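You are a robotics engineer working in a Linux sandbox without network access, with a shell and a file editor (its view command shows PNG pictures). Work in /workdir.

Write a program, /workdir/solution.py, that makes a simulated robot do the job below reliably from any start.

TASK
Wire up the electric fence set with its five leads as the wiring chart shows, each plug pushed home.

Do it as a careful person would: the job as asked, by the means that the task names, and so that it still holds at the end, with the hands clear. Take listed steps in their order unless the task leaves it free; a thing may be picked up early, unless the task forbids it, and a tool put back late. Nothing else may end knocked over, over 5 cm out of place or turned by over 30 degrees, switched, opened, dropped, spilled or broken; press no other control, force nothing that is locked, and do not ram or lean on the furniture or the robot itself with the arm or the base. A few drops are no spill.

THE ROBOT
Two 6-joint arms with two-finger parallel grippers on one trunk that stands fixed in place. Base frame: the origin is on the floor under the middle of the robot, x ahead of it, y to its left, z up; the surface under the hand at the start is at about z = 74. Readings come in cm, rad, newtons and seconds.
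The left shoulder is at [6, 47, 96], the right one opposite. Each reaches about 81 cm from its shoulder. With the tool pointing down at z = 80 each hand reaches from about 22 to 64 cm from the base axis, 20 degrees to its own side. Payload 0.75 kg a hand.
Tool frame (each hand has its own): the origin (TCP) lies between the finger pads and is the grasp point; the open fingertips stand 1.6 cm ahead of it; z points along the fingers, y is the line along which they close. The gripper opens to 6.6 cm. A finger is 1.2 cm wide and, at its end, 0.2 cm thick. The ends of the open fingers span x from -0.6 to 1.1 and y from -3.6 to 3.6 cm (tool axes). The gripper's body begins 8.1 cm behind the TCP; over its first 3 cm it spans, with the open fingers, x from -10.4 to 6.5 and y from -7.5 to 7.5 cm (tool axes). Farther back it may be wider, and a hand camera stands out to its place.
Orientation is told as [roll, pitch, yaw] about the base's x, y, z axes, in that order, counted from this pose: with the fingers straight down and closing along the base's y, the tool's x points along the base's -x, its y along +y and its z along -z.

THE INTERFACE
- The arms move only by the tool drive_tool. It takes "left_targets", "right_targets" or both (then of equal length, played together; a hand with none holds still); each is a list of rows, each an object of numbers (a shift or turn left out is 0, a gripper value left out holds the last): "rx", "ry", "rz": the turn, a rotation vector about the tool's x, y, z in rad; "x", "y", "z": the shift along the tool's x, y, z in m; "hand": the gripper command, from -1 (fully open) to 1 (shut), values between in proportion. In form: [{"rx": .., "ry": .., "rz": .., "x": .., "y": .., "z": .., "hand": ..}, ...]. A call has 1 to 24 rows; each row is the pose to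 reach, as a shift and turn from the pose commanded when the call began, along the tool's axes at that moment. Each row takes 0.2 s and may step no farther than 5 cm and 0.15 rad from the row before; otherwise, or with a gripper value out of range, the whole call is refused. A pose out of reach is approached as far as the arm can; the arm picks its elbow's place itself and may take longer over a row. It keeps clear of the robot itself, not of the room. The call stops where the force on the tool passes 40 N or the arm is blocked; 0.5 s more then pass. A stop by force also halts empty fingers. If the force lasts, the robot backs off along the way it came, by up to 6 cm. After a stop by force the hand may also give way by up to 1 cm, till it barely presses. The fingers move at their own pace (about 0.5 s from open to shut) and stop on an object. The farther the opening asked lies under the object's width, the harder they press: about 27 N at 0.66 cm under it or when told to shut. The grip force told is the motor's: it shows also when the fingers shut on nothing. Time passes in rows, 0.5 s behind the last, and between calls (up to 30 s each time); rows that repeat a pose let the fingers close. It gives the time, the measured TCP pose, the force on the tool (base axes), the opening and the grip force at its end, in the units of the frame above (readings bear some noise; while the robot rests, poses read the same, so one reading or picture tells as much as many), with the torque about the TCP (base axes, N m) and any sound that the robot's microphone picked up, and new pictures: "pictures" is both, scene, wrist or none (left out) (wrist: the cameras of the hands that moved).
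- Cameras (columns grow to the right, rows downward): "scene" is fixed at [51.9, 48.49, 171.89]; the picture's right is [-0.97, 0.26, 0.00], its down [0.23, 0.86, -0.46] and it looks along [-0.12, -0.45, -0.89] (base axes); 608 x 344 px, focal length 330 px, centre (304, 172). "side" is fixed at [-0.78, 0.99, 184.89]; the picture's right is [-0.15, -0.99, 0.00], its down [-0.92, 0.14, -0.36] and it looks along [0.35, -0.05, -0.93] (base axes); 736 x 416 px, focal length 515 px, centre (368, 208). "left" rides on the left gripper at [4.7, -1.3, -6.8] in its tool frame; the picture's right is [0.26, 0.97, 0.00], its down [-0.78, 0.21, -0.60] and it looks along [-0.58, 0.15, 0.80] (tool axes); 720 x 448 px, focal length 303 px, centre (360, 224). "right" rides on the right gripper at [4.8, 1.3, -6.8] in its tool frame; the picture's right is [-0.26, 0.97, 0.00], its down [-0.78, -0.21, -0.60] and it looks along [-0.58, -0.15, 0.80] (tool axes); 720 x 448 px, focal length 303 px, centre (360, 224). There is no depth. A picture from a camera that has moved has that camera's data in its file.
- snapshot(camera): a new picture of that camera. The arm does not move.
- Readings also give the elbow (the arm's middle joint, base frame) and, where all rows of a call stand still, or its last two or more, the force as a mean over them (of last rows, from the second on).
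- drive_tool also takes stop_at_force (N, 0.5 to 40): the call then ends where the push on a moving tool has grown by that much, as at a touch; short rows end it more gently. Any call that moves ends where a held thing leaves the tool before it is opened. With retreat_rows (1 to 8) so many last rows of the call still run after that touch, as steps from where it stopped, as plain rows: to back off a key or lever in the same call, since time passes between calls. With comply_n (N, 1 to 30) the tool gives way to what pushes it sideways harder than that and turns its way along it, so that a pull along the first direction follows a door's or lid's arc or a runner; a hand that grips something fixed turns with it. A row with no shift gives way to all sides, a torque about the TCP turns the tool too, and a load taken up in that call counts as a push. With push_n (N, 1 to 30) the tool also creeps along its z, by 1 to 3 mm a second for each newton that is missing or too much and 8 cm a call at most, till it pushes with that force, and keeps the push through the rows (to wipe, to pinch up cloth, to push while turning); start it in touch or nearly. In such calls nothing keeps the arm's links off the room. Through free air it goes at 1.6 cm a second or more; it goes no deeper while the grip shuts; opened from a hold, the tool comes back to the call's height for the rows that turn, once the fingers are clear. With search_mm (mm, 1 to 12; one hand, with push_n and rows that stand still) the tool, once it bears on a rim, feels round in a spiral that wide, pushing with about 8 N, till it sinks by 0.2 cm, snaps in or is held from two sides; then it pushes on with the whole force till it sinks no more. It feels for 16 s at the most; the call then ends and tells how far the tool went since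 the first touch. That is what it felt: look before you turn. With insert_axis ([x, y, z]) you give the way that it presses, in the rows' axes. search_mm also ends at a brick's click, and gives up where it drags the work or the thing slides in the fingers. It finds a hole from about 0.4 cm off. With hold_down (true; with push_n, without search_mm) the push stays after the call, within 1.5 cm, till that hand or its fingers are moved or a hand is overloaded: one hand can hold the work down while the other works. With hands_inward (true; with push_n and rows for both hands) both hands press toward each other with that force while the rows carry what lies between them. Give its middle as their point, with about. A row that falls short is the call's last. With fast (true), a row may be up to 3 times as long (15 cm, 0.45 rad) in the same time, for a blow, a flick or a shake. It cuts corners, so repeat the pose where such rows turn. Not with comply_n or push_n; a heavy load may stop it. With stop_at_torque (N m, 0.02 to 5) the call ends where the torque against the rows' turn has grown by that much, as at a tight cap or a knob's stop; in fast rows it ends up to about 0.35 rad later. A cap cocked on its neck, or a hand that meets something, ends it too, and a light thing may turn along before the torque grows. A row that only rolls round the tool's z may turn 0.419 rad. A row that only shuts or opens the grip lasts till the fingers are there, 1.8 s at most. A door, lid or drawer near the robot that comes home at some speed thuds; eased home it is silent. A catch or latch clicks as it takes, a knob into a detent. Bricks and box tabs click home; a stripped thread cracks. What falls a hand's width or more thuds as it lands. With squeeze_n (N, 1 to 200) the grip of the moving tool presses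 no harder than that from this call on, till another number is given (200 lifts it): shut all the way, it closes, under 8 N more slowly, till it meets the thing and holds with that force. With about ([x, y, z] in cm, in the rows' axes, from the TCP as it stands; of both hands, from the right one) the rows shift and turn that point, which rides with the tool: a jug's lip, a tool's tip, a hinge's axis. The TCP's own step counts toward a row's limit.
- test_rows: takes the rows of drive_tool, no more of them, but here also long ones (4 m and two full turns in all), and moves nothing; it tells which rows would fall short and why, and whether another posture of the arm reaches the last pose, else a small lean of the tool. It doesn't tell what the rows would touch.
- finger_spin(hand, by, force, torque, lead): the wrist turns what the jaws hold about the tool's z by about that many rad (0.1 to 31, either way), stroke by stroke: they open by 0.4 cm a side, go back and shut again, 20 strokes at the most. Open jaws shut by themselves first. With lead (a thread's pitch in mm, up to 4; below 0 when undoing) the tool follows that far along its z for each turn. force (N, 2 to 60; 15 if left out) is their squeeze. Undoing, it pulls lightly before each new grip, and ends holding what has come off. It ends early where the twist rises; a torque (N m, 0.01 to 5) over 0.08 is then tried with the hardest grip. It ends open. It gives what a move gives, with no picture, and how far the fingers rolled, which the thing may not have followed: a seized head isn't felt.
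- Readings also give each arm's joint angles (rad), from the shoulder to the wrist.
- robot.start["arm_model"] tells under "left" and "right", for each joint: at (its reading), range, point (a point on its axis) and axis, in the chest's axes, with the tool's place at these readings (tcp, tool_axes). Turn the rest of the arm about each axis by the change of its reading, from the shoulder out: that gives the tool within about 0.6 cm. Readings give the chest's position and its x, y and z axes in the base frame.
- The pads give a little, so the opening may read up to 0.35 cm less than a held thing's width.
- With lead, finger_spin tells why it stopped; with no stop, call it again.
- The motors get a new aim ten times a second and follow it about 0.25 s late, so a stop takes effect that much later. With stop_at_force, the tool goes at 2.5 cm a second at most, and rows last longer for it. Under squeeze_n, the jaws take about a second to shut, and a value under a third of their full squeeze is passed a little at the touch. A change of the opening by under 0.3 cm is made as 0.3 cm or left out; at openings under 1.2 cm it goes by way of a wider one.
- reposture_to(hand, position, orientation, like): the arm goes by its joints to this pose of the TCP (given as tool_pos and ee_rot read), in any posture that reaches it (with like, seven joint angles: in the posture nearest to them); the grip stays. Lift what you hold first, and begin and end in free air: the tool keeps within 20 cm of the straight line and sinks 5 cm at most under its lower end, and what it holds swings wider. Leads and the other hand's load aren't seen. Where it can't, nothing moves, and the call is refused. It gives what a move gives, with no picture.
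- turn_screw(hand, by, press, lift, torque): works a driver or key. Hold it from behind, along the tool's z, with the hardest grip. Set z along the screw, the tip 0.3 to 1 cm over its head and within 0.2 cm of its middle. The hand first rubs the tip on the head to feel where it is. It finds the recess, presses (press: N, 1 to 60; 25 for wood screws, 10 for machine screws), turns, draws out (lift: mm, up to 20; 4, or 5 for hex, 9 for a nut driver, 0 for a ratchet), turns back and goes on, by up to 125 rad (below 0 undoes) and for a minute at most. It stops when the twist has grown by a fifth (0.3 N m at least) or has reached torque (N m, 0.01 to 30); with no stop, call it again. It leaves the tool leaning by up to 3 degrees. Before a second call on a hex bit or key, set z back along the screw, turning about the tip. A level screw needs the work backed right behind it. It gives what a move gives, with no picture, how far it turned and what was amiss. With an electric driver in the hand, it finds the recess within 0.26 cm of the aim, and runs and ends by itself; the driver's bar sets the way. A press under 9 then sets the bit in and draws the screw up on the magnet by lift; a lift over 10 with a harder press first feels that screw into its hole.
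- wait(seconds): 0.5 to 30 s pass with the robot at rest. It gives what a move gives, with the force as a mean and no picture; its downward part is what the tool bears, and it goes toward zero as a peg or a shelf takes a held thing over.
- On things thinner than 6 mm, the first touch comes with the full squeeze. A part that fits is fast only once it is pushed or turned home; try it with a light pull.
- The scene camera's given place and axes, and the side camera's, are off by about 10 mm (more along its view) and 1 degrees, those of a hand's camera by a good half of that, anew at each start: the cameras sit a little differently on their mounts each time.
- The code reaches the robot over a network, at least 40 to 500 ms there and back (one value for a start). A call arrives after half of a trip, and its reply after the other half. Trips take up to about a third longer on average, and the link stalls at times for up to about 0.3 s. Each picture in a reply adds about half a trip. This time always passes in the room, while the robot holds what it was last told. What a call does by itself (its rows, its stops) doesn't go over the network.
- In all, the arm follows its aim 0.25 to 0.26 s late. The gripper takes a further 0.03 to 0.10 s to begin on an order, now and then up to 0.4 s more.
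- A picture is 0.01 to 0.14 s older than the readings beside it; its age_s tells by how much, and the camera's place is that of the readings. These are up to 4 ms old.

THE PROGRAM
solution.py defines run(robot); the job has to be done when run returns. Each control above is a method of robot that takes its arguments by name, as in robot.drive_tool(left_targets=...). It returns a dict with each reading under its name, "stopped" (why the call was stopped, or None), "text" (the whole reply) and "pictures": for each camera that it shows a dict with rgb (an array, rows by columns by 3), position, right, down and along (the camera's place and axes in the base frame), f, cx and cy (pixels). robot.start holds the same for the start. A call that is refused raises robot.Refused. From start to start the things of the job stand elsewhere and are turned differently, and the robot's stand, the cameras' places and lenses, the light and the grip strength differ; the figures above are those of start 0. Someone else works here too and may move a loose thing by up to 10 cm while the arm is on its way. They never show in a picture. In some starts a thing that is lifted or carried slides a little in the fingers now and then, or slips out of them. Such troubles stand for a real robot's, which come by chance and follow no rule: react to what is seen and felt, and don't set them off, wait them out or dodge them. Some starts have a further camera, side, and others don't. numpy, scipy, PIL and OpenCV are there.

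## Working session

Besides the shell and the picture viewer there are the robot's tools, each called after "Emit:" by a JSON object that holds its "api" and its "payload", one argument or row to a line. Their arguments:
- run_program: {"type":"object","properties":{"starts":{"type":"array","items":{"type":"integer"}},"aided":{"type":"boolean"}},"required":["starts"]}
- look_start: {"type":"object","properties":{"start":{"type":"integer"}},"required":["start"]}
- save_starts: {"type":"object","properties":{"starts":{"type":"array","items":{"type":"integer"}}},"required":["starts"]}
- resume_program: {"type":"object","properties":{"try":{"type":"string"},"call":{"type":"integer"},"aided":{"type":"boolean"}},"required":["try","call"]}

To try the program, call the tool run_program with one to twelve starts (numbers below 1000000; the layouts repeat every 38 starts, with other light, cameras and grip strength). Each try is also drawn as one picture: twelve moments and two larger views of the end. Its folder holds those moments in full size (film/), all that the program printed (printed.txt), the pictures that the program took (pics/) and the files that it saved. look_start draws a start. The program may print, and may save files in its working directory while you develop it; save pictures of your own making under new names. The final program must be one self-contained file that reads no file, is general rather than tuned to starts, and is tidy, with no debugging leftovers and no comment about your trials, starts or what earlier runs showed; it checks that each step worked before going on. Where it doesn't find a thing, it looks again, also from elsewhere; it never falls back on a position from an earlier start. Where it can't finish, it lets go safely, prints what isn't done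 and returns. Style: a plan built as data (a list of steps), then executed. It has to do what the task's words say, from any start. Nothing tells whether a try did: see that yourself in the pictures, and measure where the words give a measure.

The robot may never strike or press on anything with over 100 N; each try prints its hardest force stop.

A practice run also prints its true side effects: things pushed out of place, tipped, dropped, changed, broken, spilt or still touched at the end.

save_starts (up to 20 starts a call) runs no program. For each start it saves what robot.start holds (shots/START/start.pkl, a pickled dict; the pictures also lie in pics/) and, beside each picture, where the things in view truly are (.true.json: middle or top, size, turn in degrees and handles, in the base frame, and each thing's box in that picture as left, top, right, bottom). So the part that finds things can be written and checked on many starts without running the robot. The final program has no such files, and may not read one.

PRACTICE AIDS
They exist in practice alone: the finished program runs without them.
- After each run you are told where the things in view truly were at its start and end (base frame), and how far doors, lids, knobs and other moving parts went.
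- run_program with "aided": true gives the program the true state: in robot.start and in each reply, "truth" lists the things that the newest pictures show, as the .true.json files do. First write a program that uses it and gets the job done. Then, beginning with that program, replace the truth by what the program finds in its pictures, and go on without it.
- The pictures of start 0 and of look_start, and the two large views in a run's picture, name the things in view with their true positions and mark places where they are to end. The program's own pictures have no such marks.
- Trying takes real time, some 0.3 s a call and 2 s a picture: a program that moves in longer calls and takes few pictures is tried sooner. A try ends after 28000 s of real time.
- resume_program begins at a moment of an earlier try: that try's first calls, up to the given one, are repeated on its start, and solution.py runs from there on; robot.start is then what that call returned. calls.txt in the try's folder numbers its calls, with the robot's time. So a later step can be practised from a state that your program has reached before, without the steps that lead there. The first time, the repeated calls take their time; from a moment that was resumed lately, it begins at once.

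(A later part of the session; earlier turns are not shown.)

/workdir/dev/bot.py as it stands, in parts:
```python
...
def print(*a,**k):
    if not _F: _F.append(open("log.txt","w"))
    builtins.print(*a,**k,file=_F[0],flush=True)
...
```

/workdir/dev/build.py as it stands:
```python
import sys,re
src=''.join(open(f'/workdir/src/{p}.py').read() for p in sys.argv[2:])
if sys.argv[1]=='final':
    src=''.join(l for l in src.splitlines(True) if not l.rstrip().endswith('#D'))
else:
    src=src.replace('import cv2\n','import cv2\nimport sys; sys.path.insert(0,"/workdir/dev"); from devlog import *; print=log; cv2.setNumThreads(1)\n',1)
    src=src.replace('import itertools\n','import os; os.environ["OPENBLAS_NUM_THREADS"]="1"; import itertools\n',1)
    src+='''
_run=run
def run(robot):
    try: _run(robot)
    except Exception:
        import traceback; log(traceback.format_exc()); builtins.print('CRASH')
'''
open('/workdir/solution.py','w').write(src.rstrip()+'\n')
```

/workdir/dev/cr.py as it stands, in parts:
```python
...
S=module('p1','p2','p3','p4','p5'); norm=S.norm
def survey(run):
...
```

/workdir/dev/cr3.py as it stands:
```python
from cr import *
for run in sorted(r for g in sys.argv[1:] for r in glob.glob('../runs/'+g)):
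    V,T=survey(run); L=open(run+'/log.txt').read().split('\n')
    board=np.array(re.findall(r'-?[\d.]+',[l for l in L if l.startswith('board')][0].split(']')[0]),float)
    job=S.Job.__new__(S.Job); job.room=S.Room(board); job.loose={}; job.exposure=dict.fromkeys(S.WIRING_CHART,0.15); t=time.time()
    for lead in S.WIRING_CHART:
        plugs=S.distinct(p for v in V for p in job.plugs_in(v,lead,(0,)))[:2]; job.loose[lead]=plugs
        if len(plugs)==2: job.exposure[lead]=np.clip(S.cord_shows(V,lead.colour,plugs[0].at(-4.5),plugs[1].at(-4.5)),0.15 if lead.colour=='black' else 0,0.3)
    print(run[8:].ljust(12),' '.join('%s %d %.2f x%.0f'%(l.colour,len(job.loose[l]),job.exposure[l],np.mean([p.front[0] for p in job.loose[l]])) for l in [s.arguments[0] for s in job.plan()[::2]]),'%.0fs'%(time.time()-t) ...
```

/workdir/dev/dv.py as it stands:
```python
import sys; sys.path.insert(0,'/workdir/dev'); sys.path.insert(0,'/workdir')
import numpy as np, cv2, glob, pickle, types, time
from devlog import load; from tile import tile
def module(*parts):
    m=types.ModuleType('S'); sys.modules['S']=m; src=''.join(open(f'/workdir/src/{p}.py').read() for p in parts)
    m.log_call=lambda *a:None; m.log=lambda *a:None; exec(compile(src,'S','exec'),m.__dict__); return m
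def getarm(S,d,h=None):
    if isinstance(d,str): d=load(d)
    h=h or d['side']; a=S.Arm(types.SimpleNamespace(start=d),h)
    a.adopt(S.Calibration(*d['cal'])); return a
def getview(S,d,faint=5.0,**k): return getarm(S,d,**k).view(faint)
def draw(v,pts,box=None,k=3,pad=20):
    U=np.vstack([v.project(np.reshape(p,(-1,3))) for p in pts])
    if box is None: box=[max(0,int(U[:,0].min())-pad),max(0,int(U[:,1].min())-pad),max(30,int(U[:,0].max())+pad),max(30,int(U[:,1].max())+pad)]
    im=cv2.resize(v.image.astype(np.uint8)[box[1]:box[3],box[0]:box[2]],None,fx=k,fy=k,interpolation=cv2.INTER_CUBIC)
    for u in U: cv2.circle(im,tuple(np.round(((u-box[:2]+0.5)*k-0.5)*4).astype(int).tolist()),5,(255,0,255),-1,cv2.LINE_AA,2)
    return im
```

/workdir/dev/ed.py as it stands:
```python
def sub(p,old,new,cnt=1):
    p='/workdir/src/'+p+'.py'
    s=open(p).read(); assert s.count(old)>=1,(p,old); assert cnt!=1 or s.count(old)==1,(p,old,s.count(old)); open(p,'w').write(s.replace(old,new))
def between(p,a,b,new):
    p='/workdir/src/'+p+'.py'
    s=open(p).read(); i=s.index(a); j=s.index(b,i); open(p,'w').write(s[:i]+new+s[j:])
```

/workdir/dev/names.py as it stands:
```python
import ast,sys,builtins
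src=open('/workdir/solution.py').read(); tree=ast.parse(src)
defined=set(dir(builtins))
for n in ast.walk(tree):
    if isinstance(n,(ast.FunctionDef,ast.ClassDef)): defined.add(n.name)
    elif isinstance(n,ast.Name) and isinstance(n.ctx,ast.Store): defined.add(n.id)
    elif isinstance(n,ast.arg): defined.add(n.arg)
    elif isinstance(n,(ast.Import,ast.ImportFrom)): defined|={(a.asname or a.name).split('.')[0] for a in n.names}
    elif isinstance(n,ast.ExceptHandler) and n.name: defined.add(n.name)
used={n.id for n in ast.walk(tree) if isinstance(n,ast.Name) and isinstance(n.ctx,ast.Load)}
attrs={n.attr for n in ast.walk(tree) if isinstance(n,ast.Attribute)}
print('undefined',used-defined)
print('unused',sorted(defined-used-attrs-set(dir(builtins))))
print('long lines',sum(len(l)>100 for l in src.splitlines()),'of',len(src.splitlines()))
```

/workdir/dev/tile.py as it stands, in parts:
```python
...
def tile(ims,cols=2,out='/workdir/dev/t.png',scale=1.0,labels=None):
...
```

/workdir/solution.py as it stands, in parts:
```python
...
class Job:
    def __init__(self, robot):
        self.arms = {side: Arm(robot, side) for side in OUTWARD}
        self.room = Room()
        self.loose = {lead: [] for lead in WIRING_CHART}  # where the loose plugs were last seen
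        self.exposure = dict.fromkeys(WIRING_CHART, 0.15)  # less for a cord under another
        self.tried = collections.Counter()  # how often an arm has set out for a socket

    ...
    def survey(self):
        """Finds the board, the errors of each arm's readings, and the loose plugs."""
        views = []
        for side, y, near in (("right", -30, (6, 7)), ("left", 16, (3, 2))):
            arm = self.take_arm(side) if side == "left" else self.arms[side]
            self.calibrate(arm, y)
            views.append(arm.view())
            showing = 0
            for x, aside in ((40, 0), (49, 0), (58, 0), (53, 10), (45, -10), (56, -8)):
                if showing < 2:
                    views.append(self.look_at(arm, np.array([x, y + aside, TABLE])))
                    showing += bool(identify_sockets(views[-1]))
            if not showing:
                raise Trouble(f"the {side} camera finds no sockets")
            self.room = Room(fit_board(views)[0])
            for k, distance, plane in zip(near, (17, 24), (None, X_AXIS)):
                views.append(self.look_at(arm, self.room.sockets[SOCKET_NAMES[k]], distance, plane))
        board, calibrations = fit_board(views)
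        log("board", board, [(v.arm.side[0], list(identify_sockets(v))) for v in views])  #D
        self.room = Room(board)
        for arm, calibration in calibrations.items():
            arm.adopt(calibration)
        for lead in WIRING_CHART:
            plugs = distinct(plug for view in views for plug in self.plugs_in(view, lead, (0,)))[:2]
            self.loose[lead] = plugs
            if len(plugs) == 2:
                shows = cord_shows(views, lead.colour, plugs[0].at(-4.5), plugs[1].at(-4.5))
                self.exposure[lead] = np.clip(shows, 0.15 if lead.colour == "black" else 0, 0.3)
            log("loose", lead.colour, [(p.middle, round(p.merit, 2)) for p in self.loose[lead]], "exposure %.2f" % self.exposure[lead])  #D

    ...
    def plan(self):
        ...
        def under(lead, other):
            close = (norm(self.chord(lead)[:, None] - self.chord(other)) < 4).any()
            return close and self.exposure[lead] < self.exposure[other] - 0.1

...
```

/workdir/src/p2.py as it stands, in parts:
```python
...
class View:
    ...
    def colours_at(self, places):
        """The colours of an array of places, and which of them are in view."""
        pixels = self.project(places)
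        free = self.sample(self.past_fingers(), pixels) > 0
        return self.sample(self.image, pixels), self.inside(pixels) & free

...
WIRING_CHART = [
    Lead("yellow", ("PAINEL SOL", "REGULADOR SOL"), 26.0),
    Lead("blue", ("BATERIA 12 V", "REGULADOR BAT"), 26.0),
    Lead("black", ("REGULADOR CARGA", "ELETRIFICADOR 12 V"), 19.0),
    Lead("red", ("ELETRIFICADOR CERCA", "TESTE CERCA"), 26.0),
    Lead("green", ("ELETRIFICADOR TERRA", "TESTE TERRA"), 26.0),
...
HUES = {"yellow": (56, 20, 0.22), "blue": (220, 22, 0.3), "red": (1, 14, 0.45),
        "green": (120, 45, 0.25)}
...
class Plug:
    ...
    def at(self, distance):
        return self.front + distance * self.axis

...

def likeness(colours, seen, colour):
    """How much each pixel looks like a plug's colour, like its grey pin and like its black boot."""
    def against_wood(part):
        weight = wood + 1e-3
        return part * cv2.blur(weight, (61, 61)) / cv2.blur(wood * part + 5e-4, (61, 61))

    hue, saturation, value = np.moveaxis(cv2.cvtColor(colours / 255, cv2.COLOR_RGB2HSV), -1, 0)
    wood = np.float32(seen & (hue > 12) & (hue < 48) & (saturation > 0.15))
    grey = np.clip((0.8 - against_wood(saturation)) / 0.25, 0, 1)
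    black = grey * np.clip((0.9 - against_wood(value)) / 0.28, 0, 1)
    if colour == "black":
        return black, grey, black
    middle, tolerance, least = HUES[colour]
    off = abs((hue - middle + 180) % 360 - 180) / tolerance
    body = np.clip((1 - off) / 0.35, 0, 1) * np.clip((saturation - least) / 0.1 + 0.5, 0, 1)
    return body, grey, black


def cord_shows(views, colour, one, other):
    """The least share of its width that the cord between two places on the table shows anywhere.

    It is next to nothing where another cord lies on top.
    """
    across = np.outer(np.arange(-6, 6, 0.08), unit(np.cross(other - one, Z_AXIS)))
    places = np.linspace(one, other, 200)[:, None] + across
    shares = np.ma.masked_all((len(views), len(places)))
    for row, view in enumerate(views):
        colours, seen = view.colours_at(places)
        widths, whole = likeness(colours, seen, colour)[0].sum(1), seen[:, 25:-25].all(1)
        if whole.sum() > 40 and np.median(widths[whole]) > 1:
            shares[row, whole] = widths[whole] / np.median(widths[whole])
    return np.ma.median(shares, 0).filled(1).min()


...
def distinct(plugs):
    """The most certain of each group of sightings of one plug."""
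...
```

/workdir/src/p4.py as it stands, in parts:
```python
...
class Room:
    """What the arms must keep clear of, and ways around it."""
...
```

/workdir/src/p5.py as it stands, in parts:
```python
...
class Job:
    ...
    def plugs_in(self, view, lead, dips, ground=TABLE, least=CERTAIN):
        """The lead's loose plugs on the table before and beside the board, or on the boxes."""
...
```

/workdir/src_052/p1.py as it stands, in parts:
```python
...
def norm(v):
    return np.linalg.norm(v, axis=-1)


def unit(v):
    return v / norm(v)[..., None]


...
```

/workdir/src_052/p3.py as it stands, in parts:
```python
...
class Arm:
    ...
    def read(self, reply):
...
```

```bash
cd /workdir/dev; cat > cr4.py <<'EOF'
from cr import *
# per run: pairs of leads whose chords come within 4 cm, the least distance, exposure and order
for run in sorted(r for g in sys.argv[1:] for r in glob.glob('../runs/'+g)):
    L=open(run+'/log.txt').read().split('\n')
    P={};E={}
    for l in L:
        if l.startswith('loose'):
            c=l.split()[1]; a=re.findall(r'\[\s*(-?[\d.]+)[ ,]+(-?[\d.]+)[ ,]+(-?[\d.]+)\s*\]',l)
            P[c]=np.array(a,float); E[c]=float(l.split('exposure')[1])
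    order=list(dict.fromkeys(l.split()[2] for l in L if l.startswith('plug in')))
    out=[]
    for a,b in itertools.combinations(P,2):
        if len(P[a])==2 and len(P[b])==2:
            A,B=(np.linspace(*P[c],60) for c in (a,b)); D=norm(A[:,None]-B)
            if D.min()<4.5: out.append('%s(%.2f)-%s(%.2f) %.1f'%(a,E[a],b,E[b],D.min()))
    print(run[8:].ljust(13),''.join(c[0] if c!='black' else 'k' for c in order),'; '.join(out))
EOF
python cr4.py '05[012]_*'
```

```text
050_start1    ygrbk blue(0.30)-black(0.20) 3.6; blue(0.30)-red(0.30) 4.0
050_start10   yrgbk black(0.16)-green(0.30) 4.1; red(0.30)-green(0.30) 0.7
050_start11   gybrk yellow(0.30)-blue(0.00) 4.1
050_start13   gbrky yellow(0.30)-black(0.30) 1.5
050_start16   gyrkb black(0.30)-red(0.30) 4.3
050_start2    gybkr yellow(0.30)-blue(0.04) 4.1; black(0.30)-red(0.00) 1.3
050_start25   yrgkb blue(0.00)-black(0.30) 0.4; red(0.30)-green(0.30) 2.0
050_start31   gbyrk yellow(0.00)-blue(0.30) 0.1
050_start33   yrkgb blue(0.30)-black(0.30) 4.2; black(0.30)-green(0.00) 3.7; red(0.30)-green(0.00) 0.1
050_start5    gybrk black(0.15)-red(0.30) 3.4
050_start7    ygbrk 
050_start8    gyrbk yellow(0.30)-blue(0.30) 4.0; red(0.30)-green(0.30) 3.8
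051_start17   ygbrk 
051_start18   gyrbk black(0.15)-red(0.30) 1.1
051_start19   ygbkr blue(0.30)-black(0.15) 4.1; black(0.15)-red(0.00) 1.3
051_start21   gyrkb blue(0.22)-black(0.30) 2.2; black(0.30)-red(0.30) 4.0
051_start24   gybrk 
051_start26   ygrbk blue(0.30)-black(0.15) 4.4; red(0.30)-green(0.30) 4.0
051_start27   ygrbk black(0.15)-red(0.30) 1.3; red(0.30)-green(0.30) 4.1
051_start29   gyrbk black(0.25)-red(0.30) 1.4
051_start32   gyrbk 
051_start34   gyrbk 
051_start35   gykrb black(0.15)-red(0.00) 1.8
051_start36   gyrbk red(0.30)-green(0.30) 4.0
052_start114  bgykr yellow(0.30)-blue(0.30) 4.0; black(0.30)-red(0.30) 3.7
052_start117  ygrkb black(0.15)-red(0.30) 4.4; red(0.30)-green(0.30) 3.2
052_start118  ygbkr yellow(0.30)-blue(0.30) 3.8; black(0.30)-red(0.00) 0.0
052_start120  ybrgk yellow(0.30)-blue(0.30) 4.5; red(0.30)-green(0.00) 0.1
052_start123  gyrbk blue(0.30)-black(0.15) 0.1; red(0.30)-green(0.30) 1.4
052_start126  ygrbk red(0.30)-green(0.30) 0.2
052_start128  yrgbk blue(0.30)-black(0.15) 1.9; red(0.28)-green(0.00) 0.3
052_start129  ygrbk blue(0.30)-black(0.30) 0.5
052_start134  ygrkb blue(0.00)-black(0.15) 0.8
052_start136  rgybk yellow(0.30)-blue(0.29) 3.8; red(0.30)-green(0.00) 0.2
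052_start137  gyrbk 
052_start144  ygrkb blue(0.00)-black(0.15) 1.9; red(0.30)-green(0.30) 3.2
```

```bash
cd /workdir/dev; cat > cr5.py <<'EOF'
from cr import *
ims=[];lab=[]
for run in ['../runs/'+g for g in sys.argv[1:]]:
    V,T=survey(run); L=open(run+'/log.txt').read().split('\n')
    board=np.array(re.findall(r'-?[\d.]+',[l for l in L if l.startswith('board')][0].split(']')[0]),float)
    job=S.Job.__new__(S.Job); job.room=S.Room(board)
    lead=S.WIRING_CHART[2]
    plugs=S.distinct(p for v in V for p in job.plugs_in(v,lead,(0,)))[:2]
    one,other=plugs[0].at(-4.5),plugs[1].at(-4.5)
    across=np.outer(np.arange(-6,6,0.08),S.unit(np.cross(other-one,S.Z_AXIS)))
    places=np.linspace(one,other,200)[:,None]+across
    for k,v in enumerate(V):
        col,seen=v.colours_at(places); lk=S.likeness(col,seen,'black')[0]
        w,whole=lk.sum(1),seen[:,25:-25].all(1)
        if whole.sum()>40 and np.median(w[whole])>1:
            im=np.hstack([col,np.dstack([lk*255]*3)]).astype(np.uint8); ims.append(im); lab.append('%s v%d %.2f m%.1f'%(run[11:],k,(w[whole]/np.median(w[whole])).min(),np.median(w[whole])))
tile(ims,5,labels=lab,scale=1)
EOF
python cr5.py 052_start128 051_start18 051_start27 050_start5 052_start117
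```

```text
(no output)
```

View /workdir/dev/t.png

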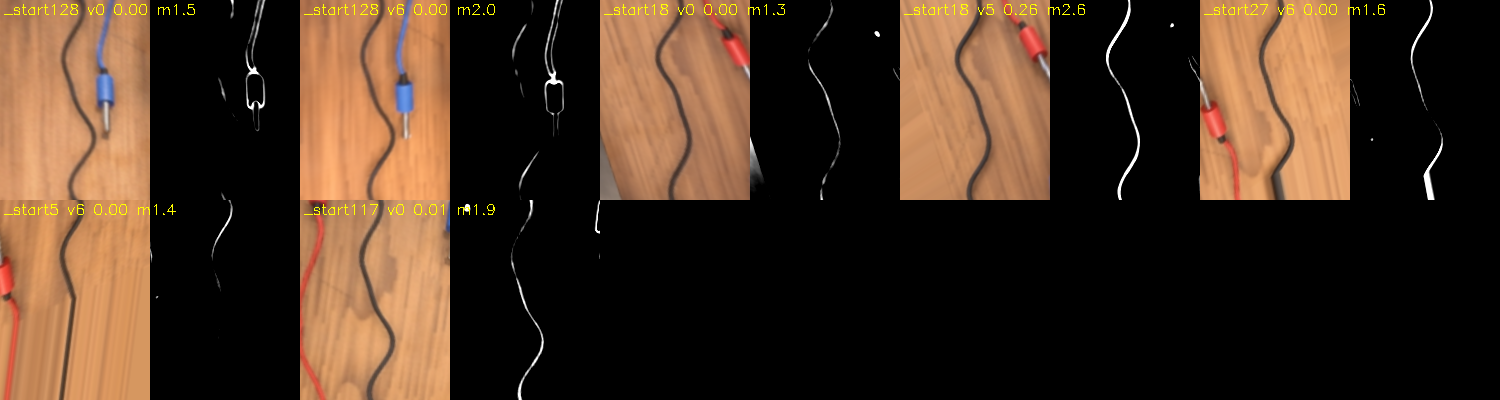

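```bash
cd /workdir/dev; cp -r ../src ../src_053pre; python - <<'EOF'
from ed import *
sub('p2','''def likeness(colours, seen, colour):
    """How much each pixel looks like a plug's colour, like its grey pin and like its black boot."""''','''def likeness(colours, seen, colour, thin=False):
    """How much each pixel looks like a plug's colour, like its grey pin and like its black boot.

    thin is for cords: a thin black thing takes on the tint of the wood round it.
    """''')
sub('p2','''    black = grey * np.clip((0.9 - against_wood(value)) / 0.28, 0, 1)
    if colour == "black":
        return black, grey, black
''','''    dark = np.clip((0.9 - against_wood(value)) / 0.28, 0, 1)
    black = grey * dark
    if colour == "black":
        return dark**4 if thin else black, grey, black
''')
sub('p2','''        widths, whole = likeness(colours, seen, colour)[0].sum(1), seen[:, 25:-25].all(1)
''','''        widths = likeness(colours, seen, colour, thin=True)[0].sum(1)
        whole = seen[:, 25:-25].all(1)
''')
EOF
sed -i "s/lk=S.likeness(col,seen,'black')\[0\]/lk=S.likeness(col,seen,'black',True)[0]/" cr5.py
python cr5.py 052_start128 051_start18 052_start123 052_start118 052_start129 050_start25 052_start134 050_start13 051_start35 051_start19
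```

```text
(no output)
```

View /workdir/dev/t.png

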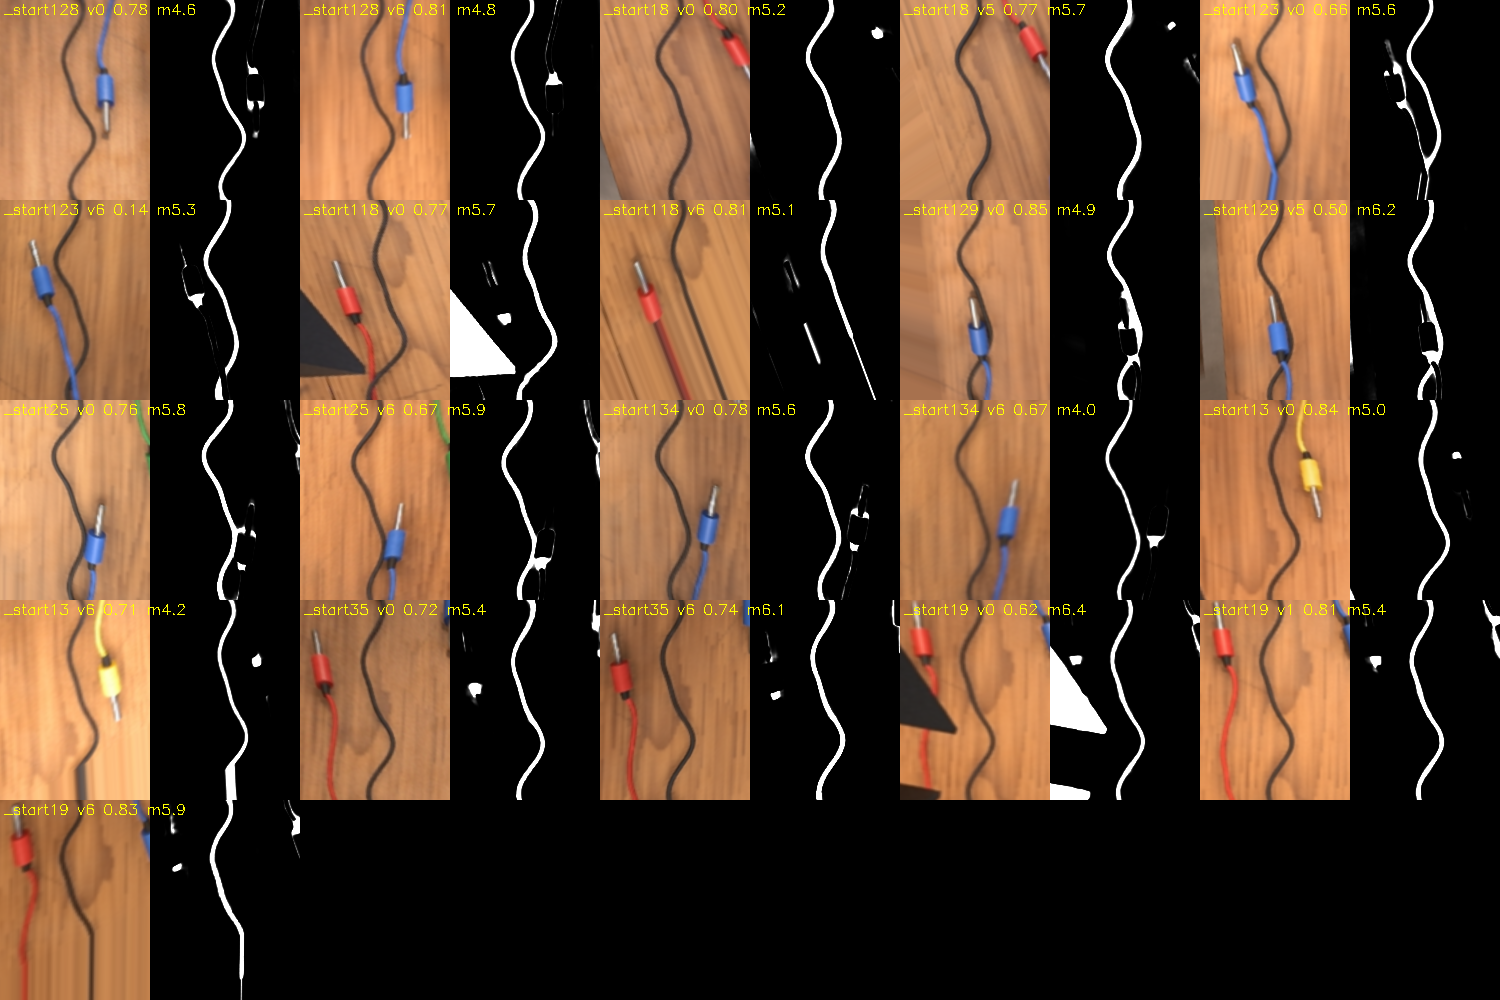

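```bash
cd /workdir/dev; python - <<'EOF'
from ed import *
between('p2','def likeness(','def cord_shows(','''def likeness(colours, seen, colour, thin=False):
    """How much each pixel looks like a plug's colour, like its grey pin and like its black boot.

    thin is for cords: a black one takes on the wood's tint, and a coloured one has a dark rim.
    """
    def against_wood(part):
        weight = wood + 1e-3
        return part * cv2.blur(weight, (61, 61)) / cv2.blur(wood * part + 5e-4, (61, 61))

    def tinted(middle, tolerance, least):
        off = abs((hue - middle + 180) % 360 - 180) / tolerance
        return np.clip((1 - off) / 0.35, 0, 1) * np.clip((saturation - least) / 0.1 + 0.5, 0, 1)

    hue, saturation, value = np.moveaxis(cv2.cvtColor(colours / 255, cv2.COLOR_RGB2HSV), -1, 0)
    wood = np.float32(seen & (hue > 12) & (hue < 48) & (saturation > 0.15))
    grey = np.clip((0.8 - against_wood(saturation)) / 0.25, 0, 1)
    dark = np.clip((0.9 - against_wood(value)) / 0.28, 0, 1)
    if colour != "black":
        body = tinted(*HUES[colour])
    elif thin:
        coloured = np.max([tinted(*limits) for limits in HUES.values()], 0)
        body = dark**4 * (1 - cv2.dilate(coloured, np.ones((5, 5))))
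    else:
        body = grey * dark
    return body, grey, grey * dark


''')
EOF
grep -n "def cord_shows" ../src/p2.py; python cr5.py 052_start128 051_start18 052_start123 052_start118 052_start129 050_start25 052_start134 050_start13 051_start35 051_start19 050_start2
```

```text
499:def cord_shows(views, colour, one, other):
```

View /workdir/dev/t.png

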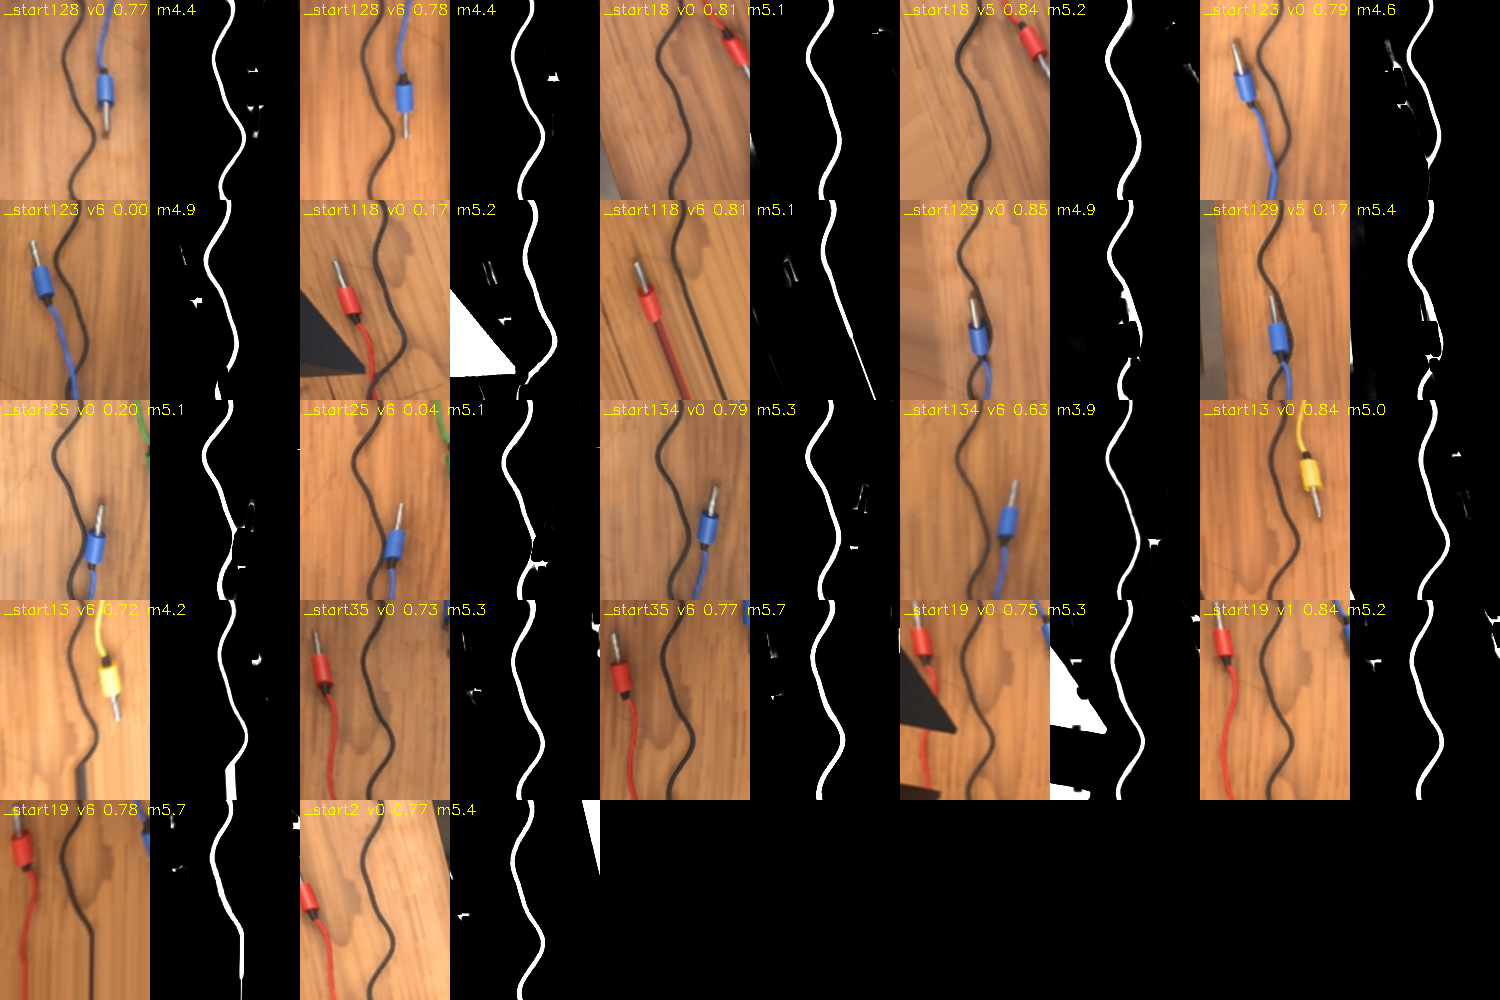

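```bash
cd /workdir/dev; (python cr3.py '050_*' '051_start1*' > /tmp/a.txt &  python cr3.py '052_*' '051_start[23]*' > /tmp/b.txt; wait); cat /tmp/a.txt /tmp/b.txt | sed 's/ 2 / /g; s/yellow/y/; s/green/g/; s/blue/b/; s/black/k/; s/red/r/'
```

```text
050_start1   y 0.30 x40 g 0.30 x39 r 0.30 x32 b 0.30 x31 k 0.30 x26 11s
050_start10  y 0.30 x41 r 0.30 x37 g 0.30 x34 b 0.30 x32 k 0.30 x27 15s
050_start11  g 0.30 x52 y 0.30 x52 b 0.00 x47 r 0.30 x44 k 0.30 x36 22s
050_start13  g 0.30 x47 b 0.30 x43 r 0.30 x37 k 0.30 x33 y 0.30 x31 12s
050_start16  g 0.30 x40 y 0.30 x37 r 0.30 x33 k 0.30 x29 b 0.30 x29 18s
050_start2   g 0.30 x42 y 0.30 x40 b 0.03 x33 k 0.30 x25 r 0.00 x29 14s
050_start25  y 0.30 x38 r 0.30 x37 g 0.30 x32 k 0.15 x29 b 0.00 x28 14s
050_start31  g 0.30 x44 b 0.30 x43 y 0.00 x44 r 0.30 x33 k 0.30 x30 18s
050_start33  y 0.30 x46 r 0.30 x36 k 0.30 x33 g 0.00 x39 b 0.30 x28 14s
050_start5   g 0.30 x40 y 0.30 x39 b 0.30 x32 r 0.30 x27 k 0.30 x26 11s
050_start7   y 0.30 x52 g 0.30 x47 b 0.30 x45 r 0.30 x41 k 0.30 x36 20s
050_start8   g 0.30 x45 y 0.30 x44 r 0.30 x40 b 0.30 x36 k 0.30 x31 17s
051_start17  y 0.30 x41 g 0.30 x38 b 0.30 x33 r 0.30 x32 k 0.30 x26 13s
051_start18  g 0.30 x42 y 0.30 x40 r 0.30 x30 b 0.30 x27 k 0.30 x26 14s
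051_start19  y 0.30 x47 g 0.30 x46 k 0.30 x35 r 0.00 x37 b 0.30 x33 16s
051_start21  g 0.30 x40 y 0.30 x39 r 0.30 x32 k 0.30 x26 b 0.22 x25 13s
051_start24  g 0.30 x41 y 0.30 x40 b 0.30 x34 r 0.30 x32 k 0.30 x24 13s
051_start26  y 0.30 x43 g 0.30 x43 r 0.30 x38 k 0.30 x32 b 0.30 x29 14s
051_start27  y 0.30 x41 g 0.30 x35 r 0.30 x29 b 0.30 x28 k 0.30 x26 12s
051_start29  g 0.30 x47 y 0.30 x46 r 0.30 x36 b 0.30 x34 k 0.30 x32 18s
051_start32  g 0.30 x45 y 0.30 x44 r 0.30 x38 b 0.30 x34 k 0.30 x30 14s
051_start34  g 0.30 x42 y 0.30 x40 r 0.30 x34 b 0.30 x33 k 0.30 x22 15s
051_start35  g 0.30 x40 y 0.30 x38 k 0.30 x28 r 0.00 x29 b 1 0.15 x23 12s
051_start36  g 0.30 x39 y 0.30 x37 r 0.30 x34 b 0.30 x27 k 0.30 x23 12s
052_start114 b 0.30 x44 g 0.30 x43 y 0.30 x39 k 0.30 x29 r 0.30 x26 13s
052_start117 y 0.30 x39 g 0.30 x38 r 0.30 x32 k 0.30 x28 b 0.30 x22 14s
052_start118 y 0.30 x40 g 0.30 x40 b 0.30 x36 r 0.08 x33 k 0.17 x32 15s
052_start120 y 0.30 x42 b 0.30 x36 r 0.30 x35 g 0.00 x35 k 0.30 x29 10s
052_start123 g 0.30 x39 y 0.30 x38 r 0.30 x36 b 0.30 x27 k 0.15 x26 15s
052_start126 y 0.30 x39 g 0.30 x38 r 0.30 x38 b 0.30 x32 k 0.30 x25 14s
052_start128 y 0.30 x39 r 0.28 x35 g 0.00 x35 k 0.30 x25 b 0.30 x23 14s
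052_start129 y 0.30 x37 g 0.30 x37 r 0.30 x29 b 0.30 x25 k 0.17 x23 12s
052_start134 y 0.30 x40 g 0.30 x38 r 0.30 x31 k 0.30 x29 b 0.00 x29 14s
052_start136 r 0.30 x40 g 0.00 x40 y 0.30 x39 b 0.27 x32 k 0.30 x26 10s
052_start137 g 0.30 x44 y 0.30 x40 r 0.30 x32 b 0.30 x29 k 0.30 x26 11s
052_start144 y 0.30 x40 g 0.30 x40 r 0.30 x35 k 0.30 x29 b 0.00 x31 11s
```

```bash
cd /workdir/dev; python - <<'EOF'
from ed import *
sub('p5','''                self.exposure[lead] = np.clip(shows, 0.15 if lead.colour == "black" else 0, 0.3)
''','''                least = 0.2 if lead.colour == "black" else 0  # colours tell it more surely
                self.exposure[lead] = np.clip(shows, least, 0.3)
''')
sub('p5','self.exposure[lead] < self.exposure[other] - 0.1','self.exposure[lead] < self.exposure[other] - 0.07')
sub('p5','dict.fromkeys(WIRING_CHART, 0.15)','dict.fromkeys(WIRING_CHART, 0.2)')
EOF
sed -i "s/0.15 if lead.colour=='black'/0.2 if lead.colour=='black'/; s/WIRING_CHART,0.15/WIRING_CHART,0.2/" cr3.py
python cr3.py '052_start118' '052_start123' '050_start25' '051_start35' | sed 's/ 2 / /g'
cd ..; python dev/build.py final p1 p2 p3 p4 p5; python dev/names.py; wc -l solution.py; python dev/build.py dev p1 p2 p3 p4 p5; cp -r src src_053
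```

```text
050_start25  yellow 0.30 x38 red 0.30 x37 green 0.30 x32 black 0.20 x29 blue 0.00 x28 11s
051_start35  green 0.30 x40 yellow 0.30 x38 black 0.30 x28 red 0.00 x29 blue 1 0.20 x23 9s
052_start118 yellow 0.30 x40 green 0.30 x40 blue 0.30 x36 black 0.20 x32 red 0.08 x33 11s
052_start123 green 0.30 x39 yellow 0.30 x38 red 0.30 x36 blue 0.30 x27 black 0.20 x26 12s
undefined set()
unused ['_', '__init__']
long lines 0 of 1707
1707 solution.py
```

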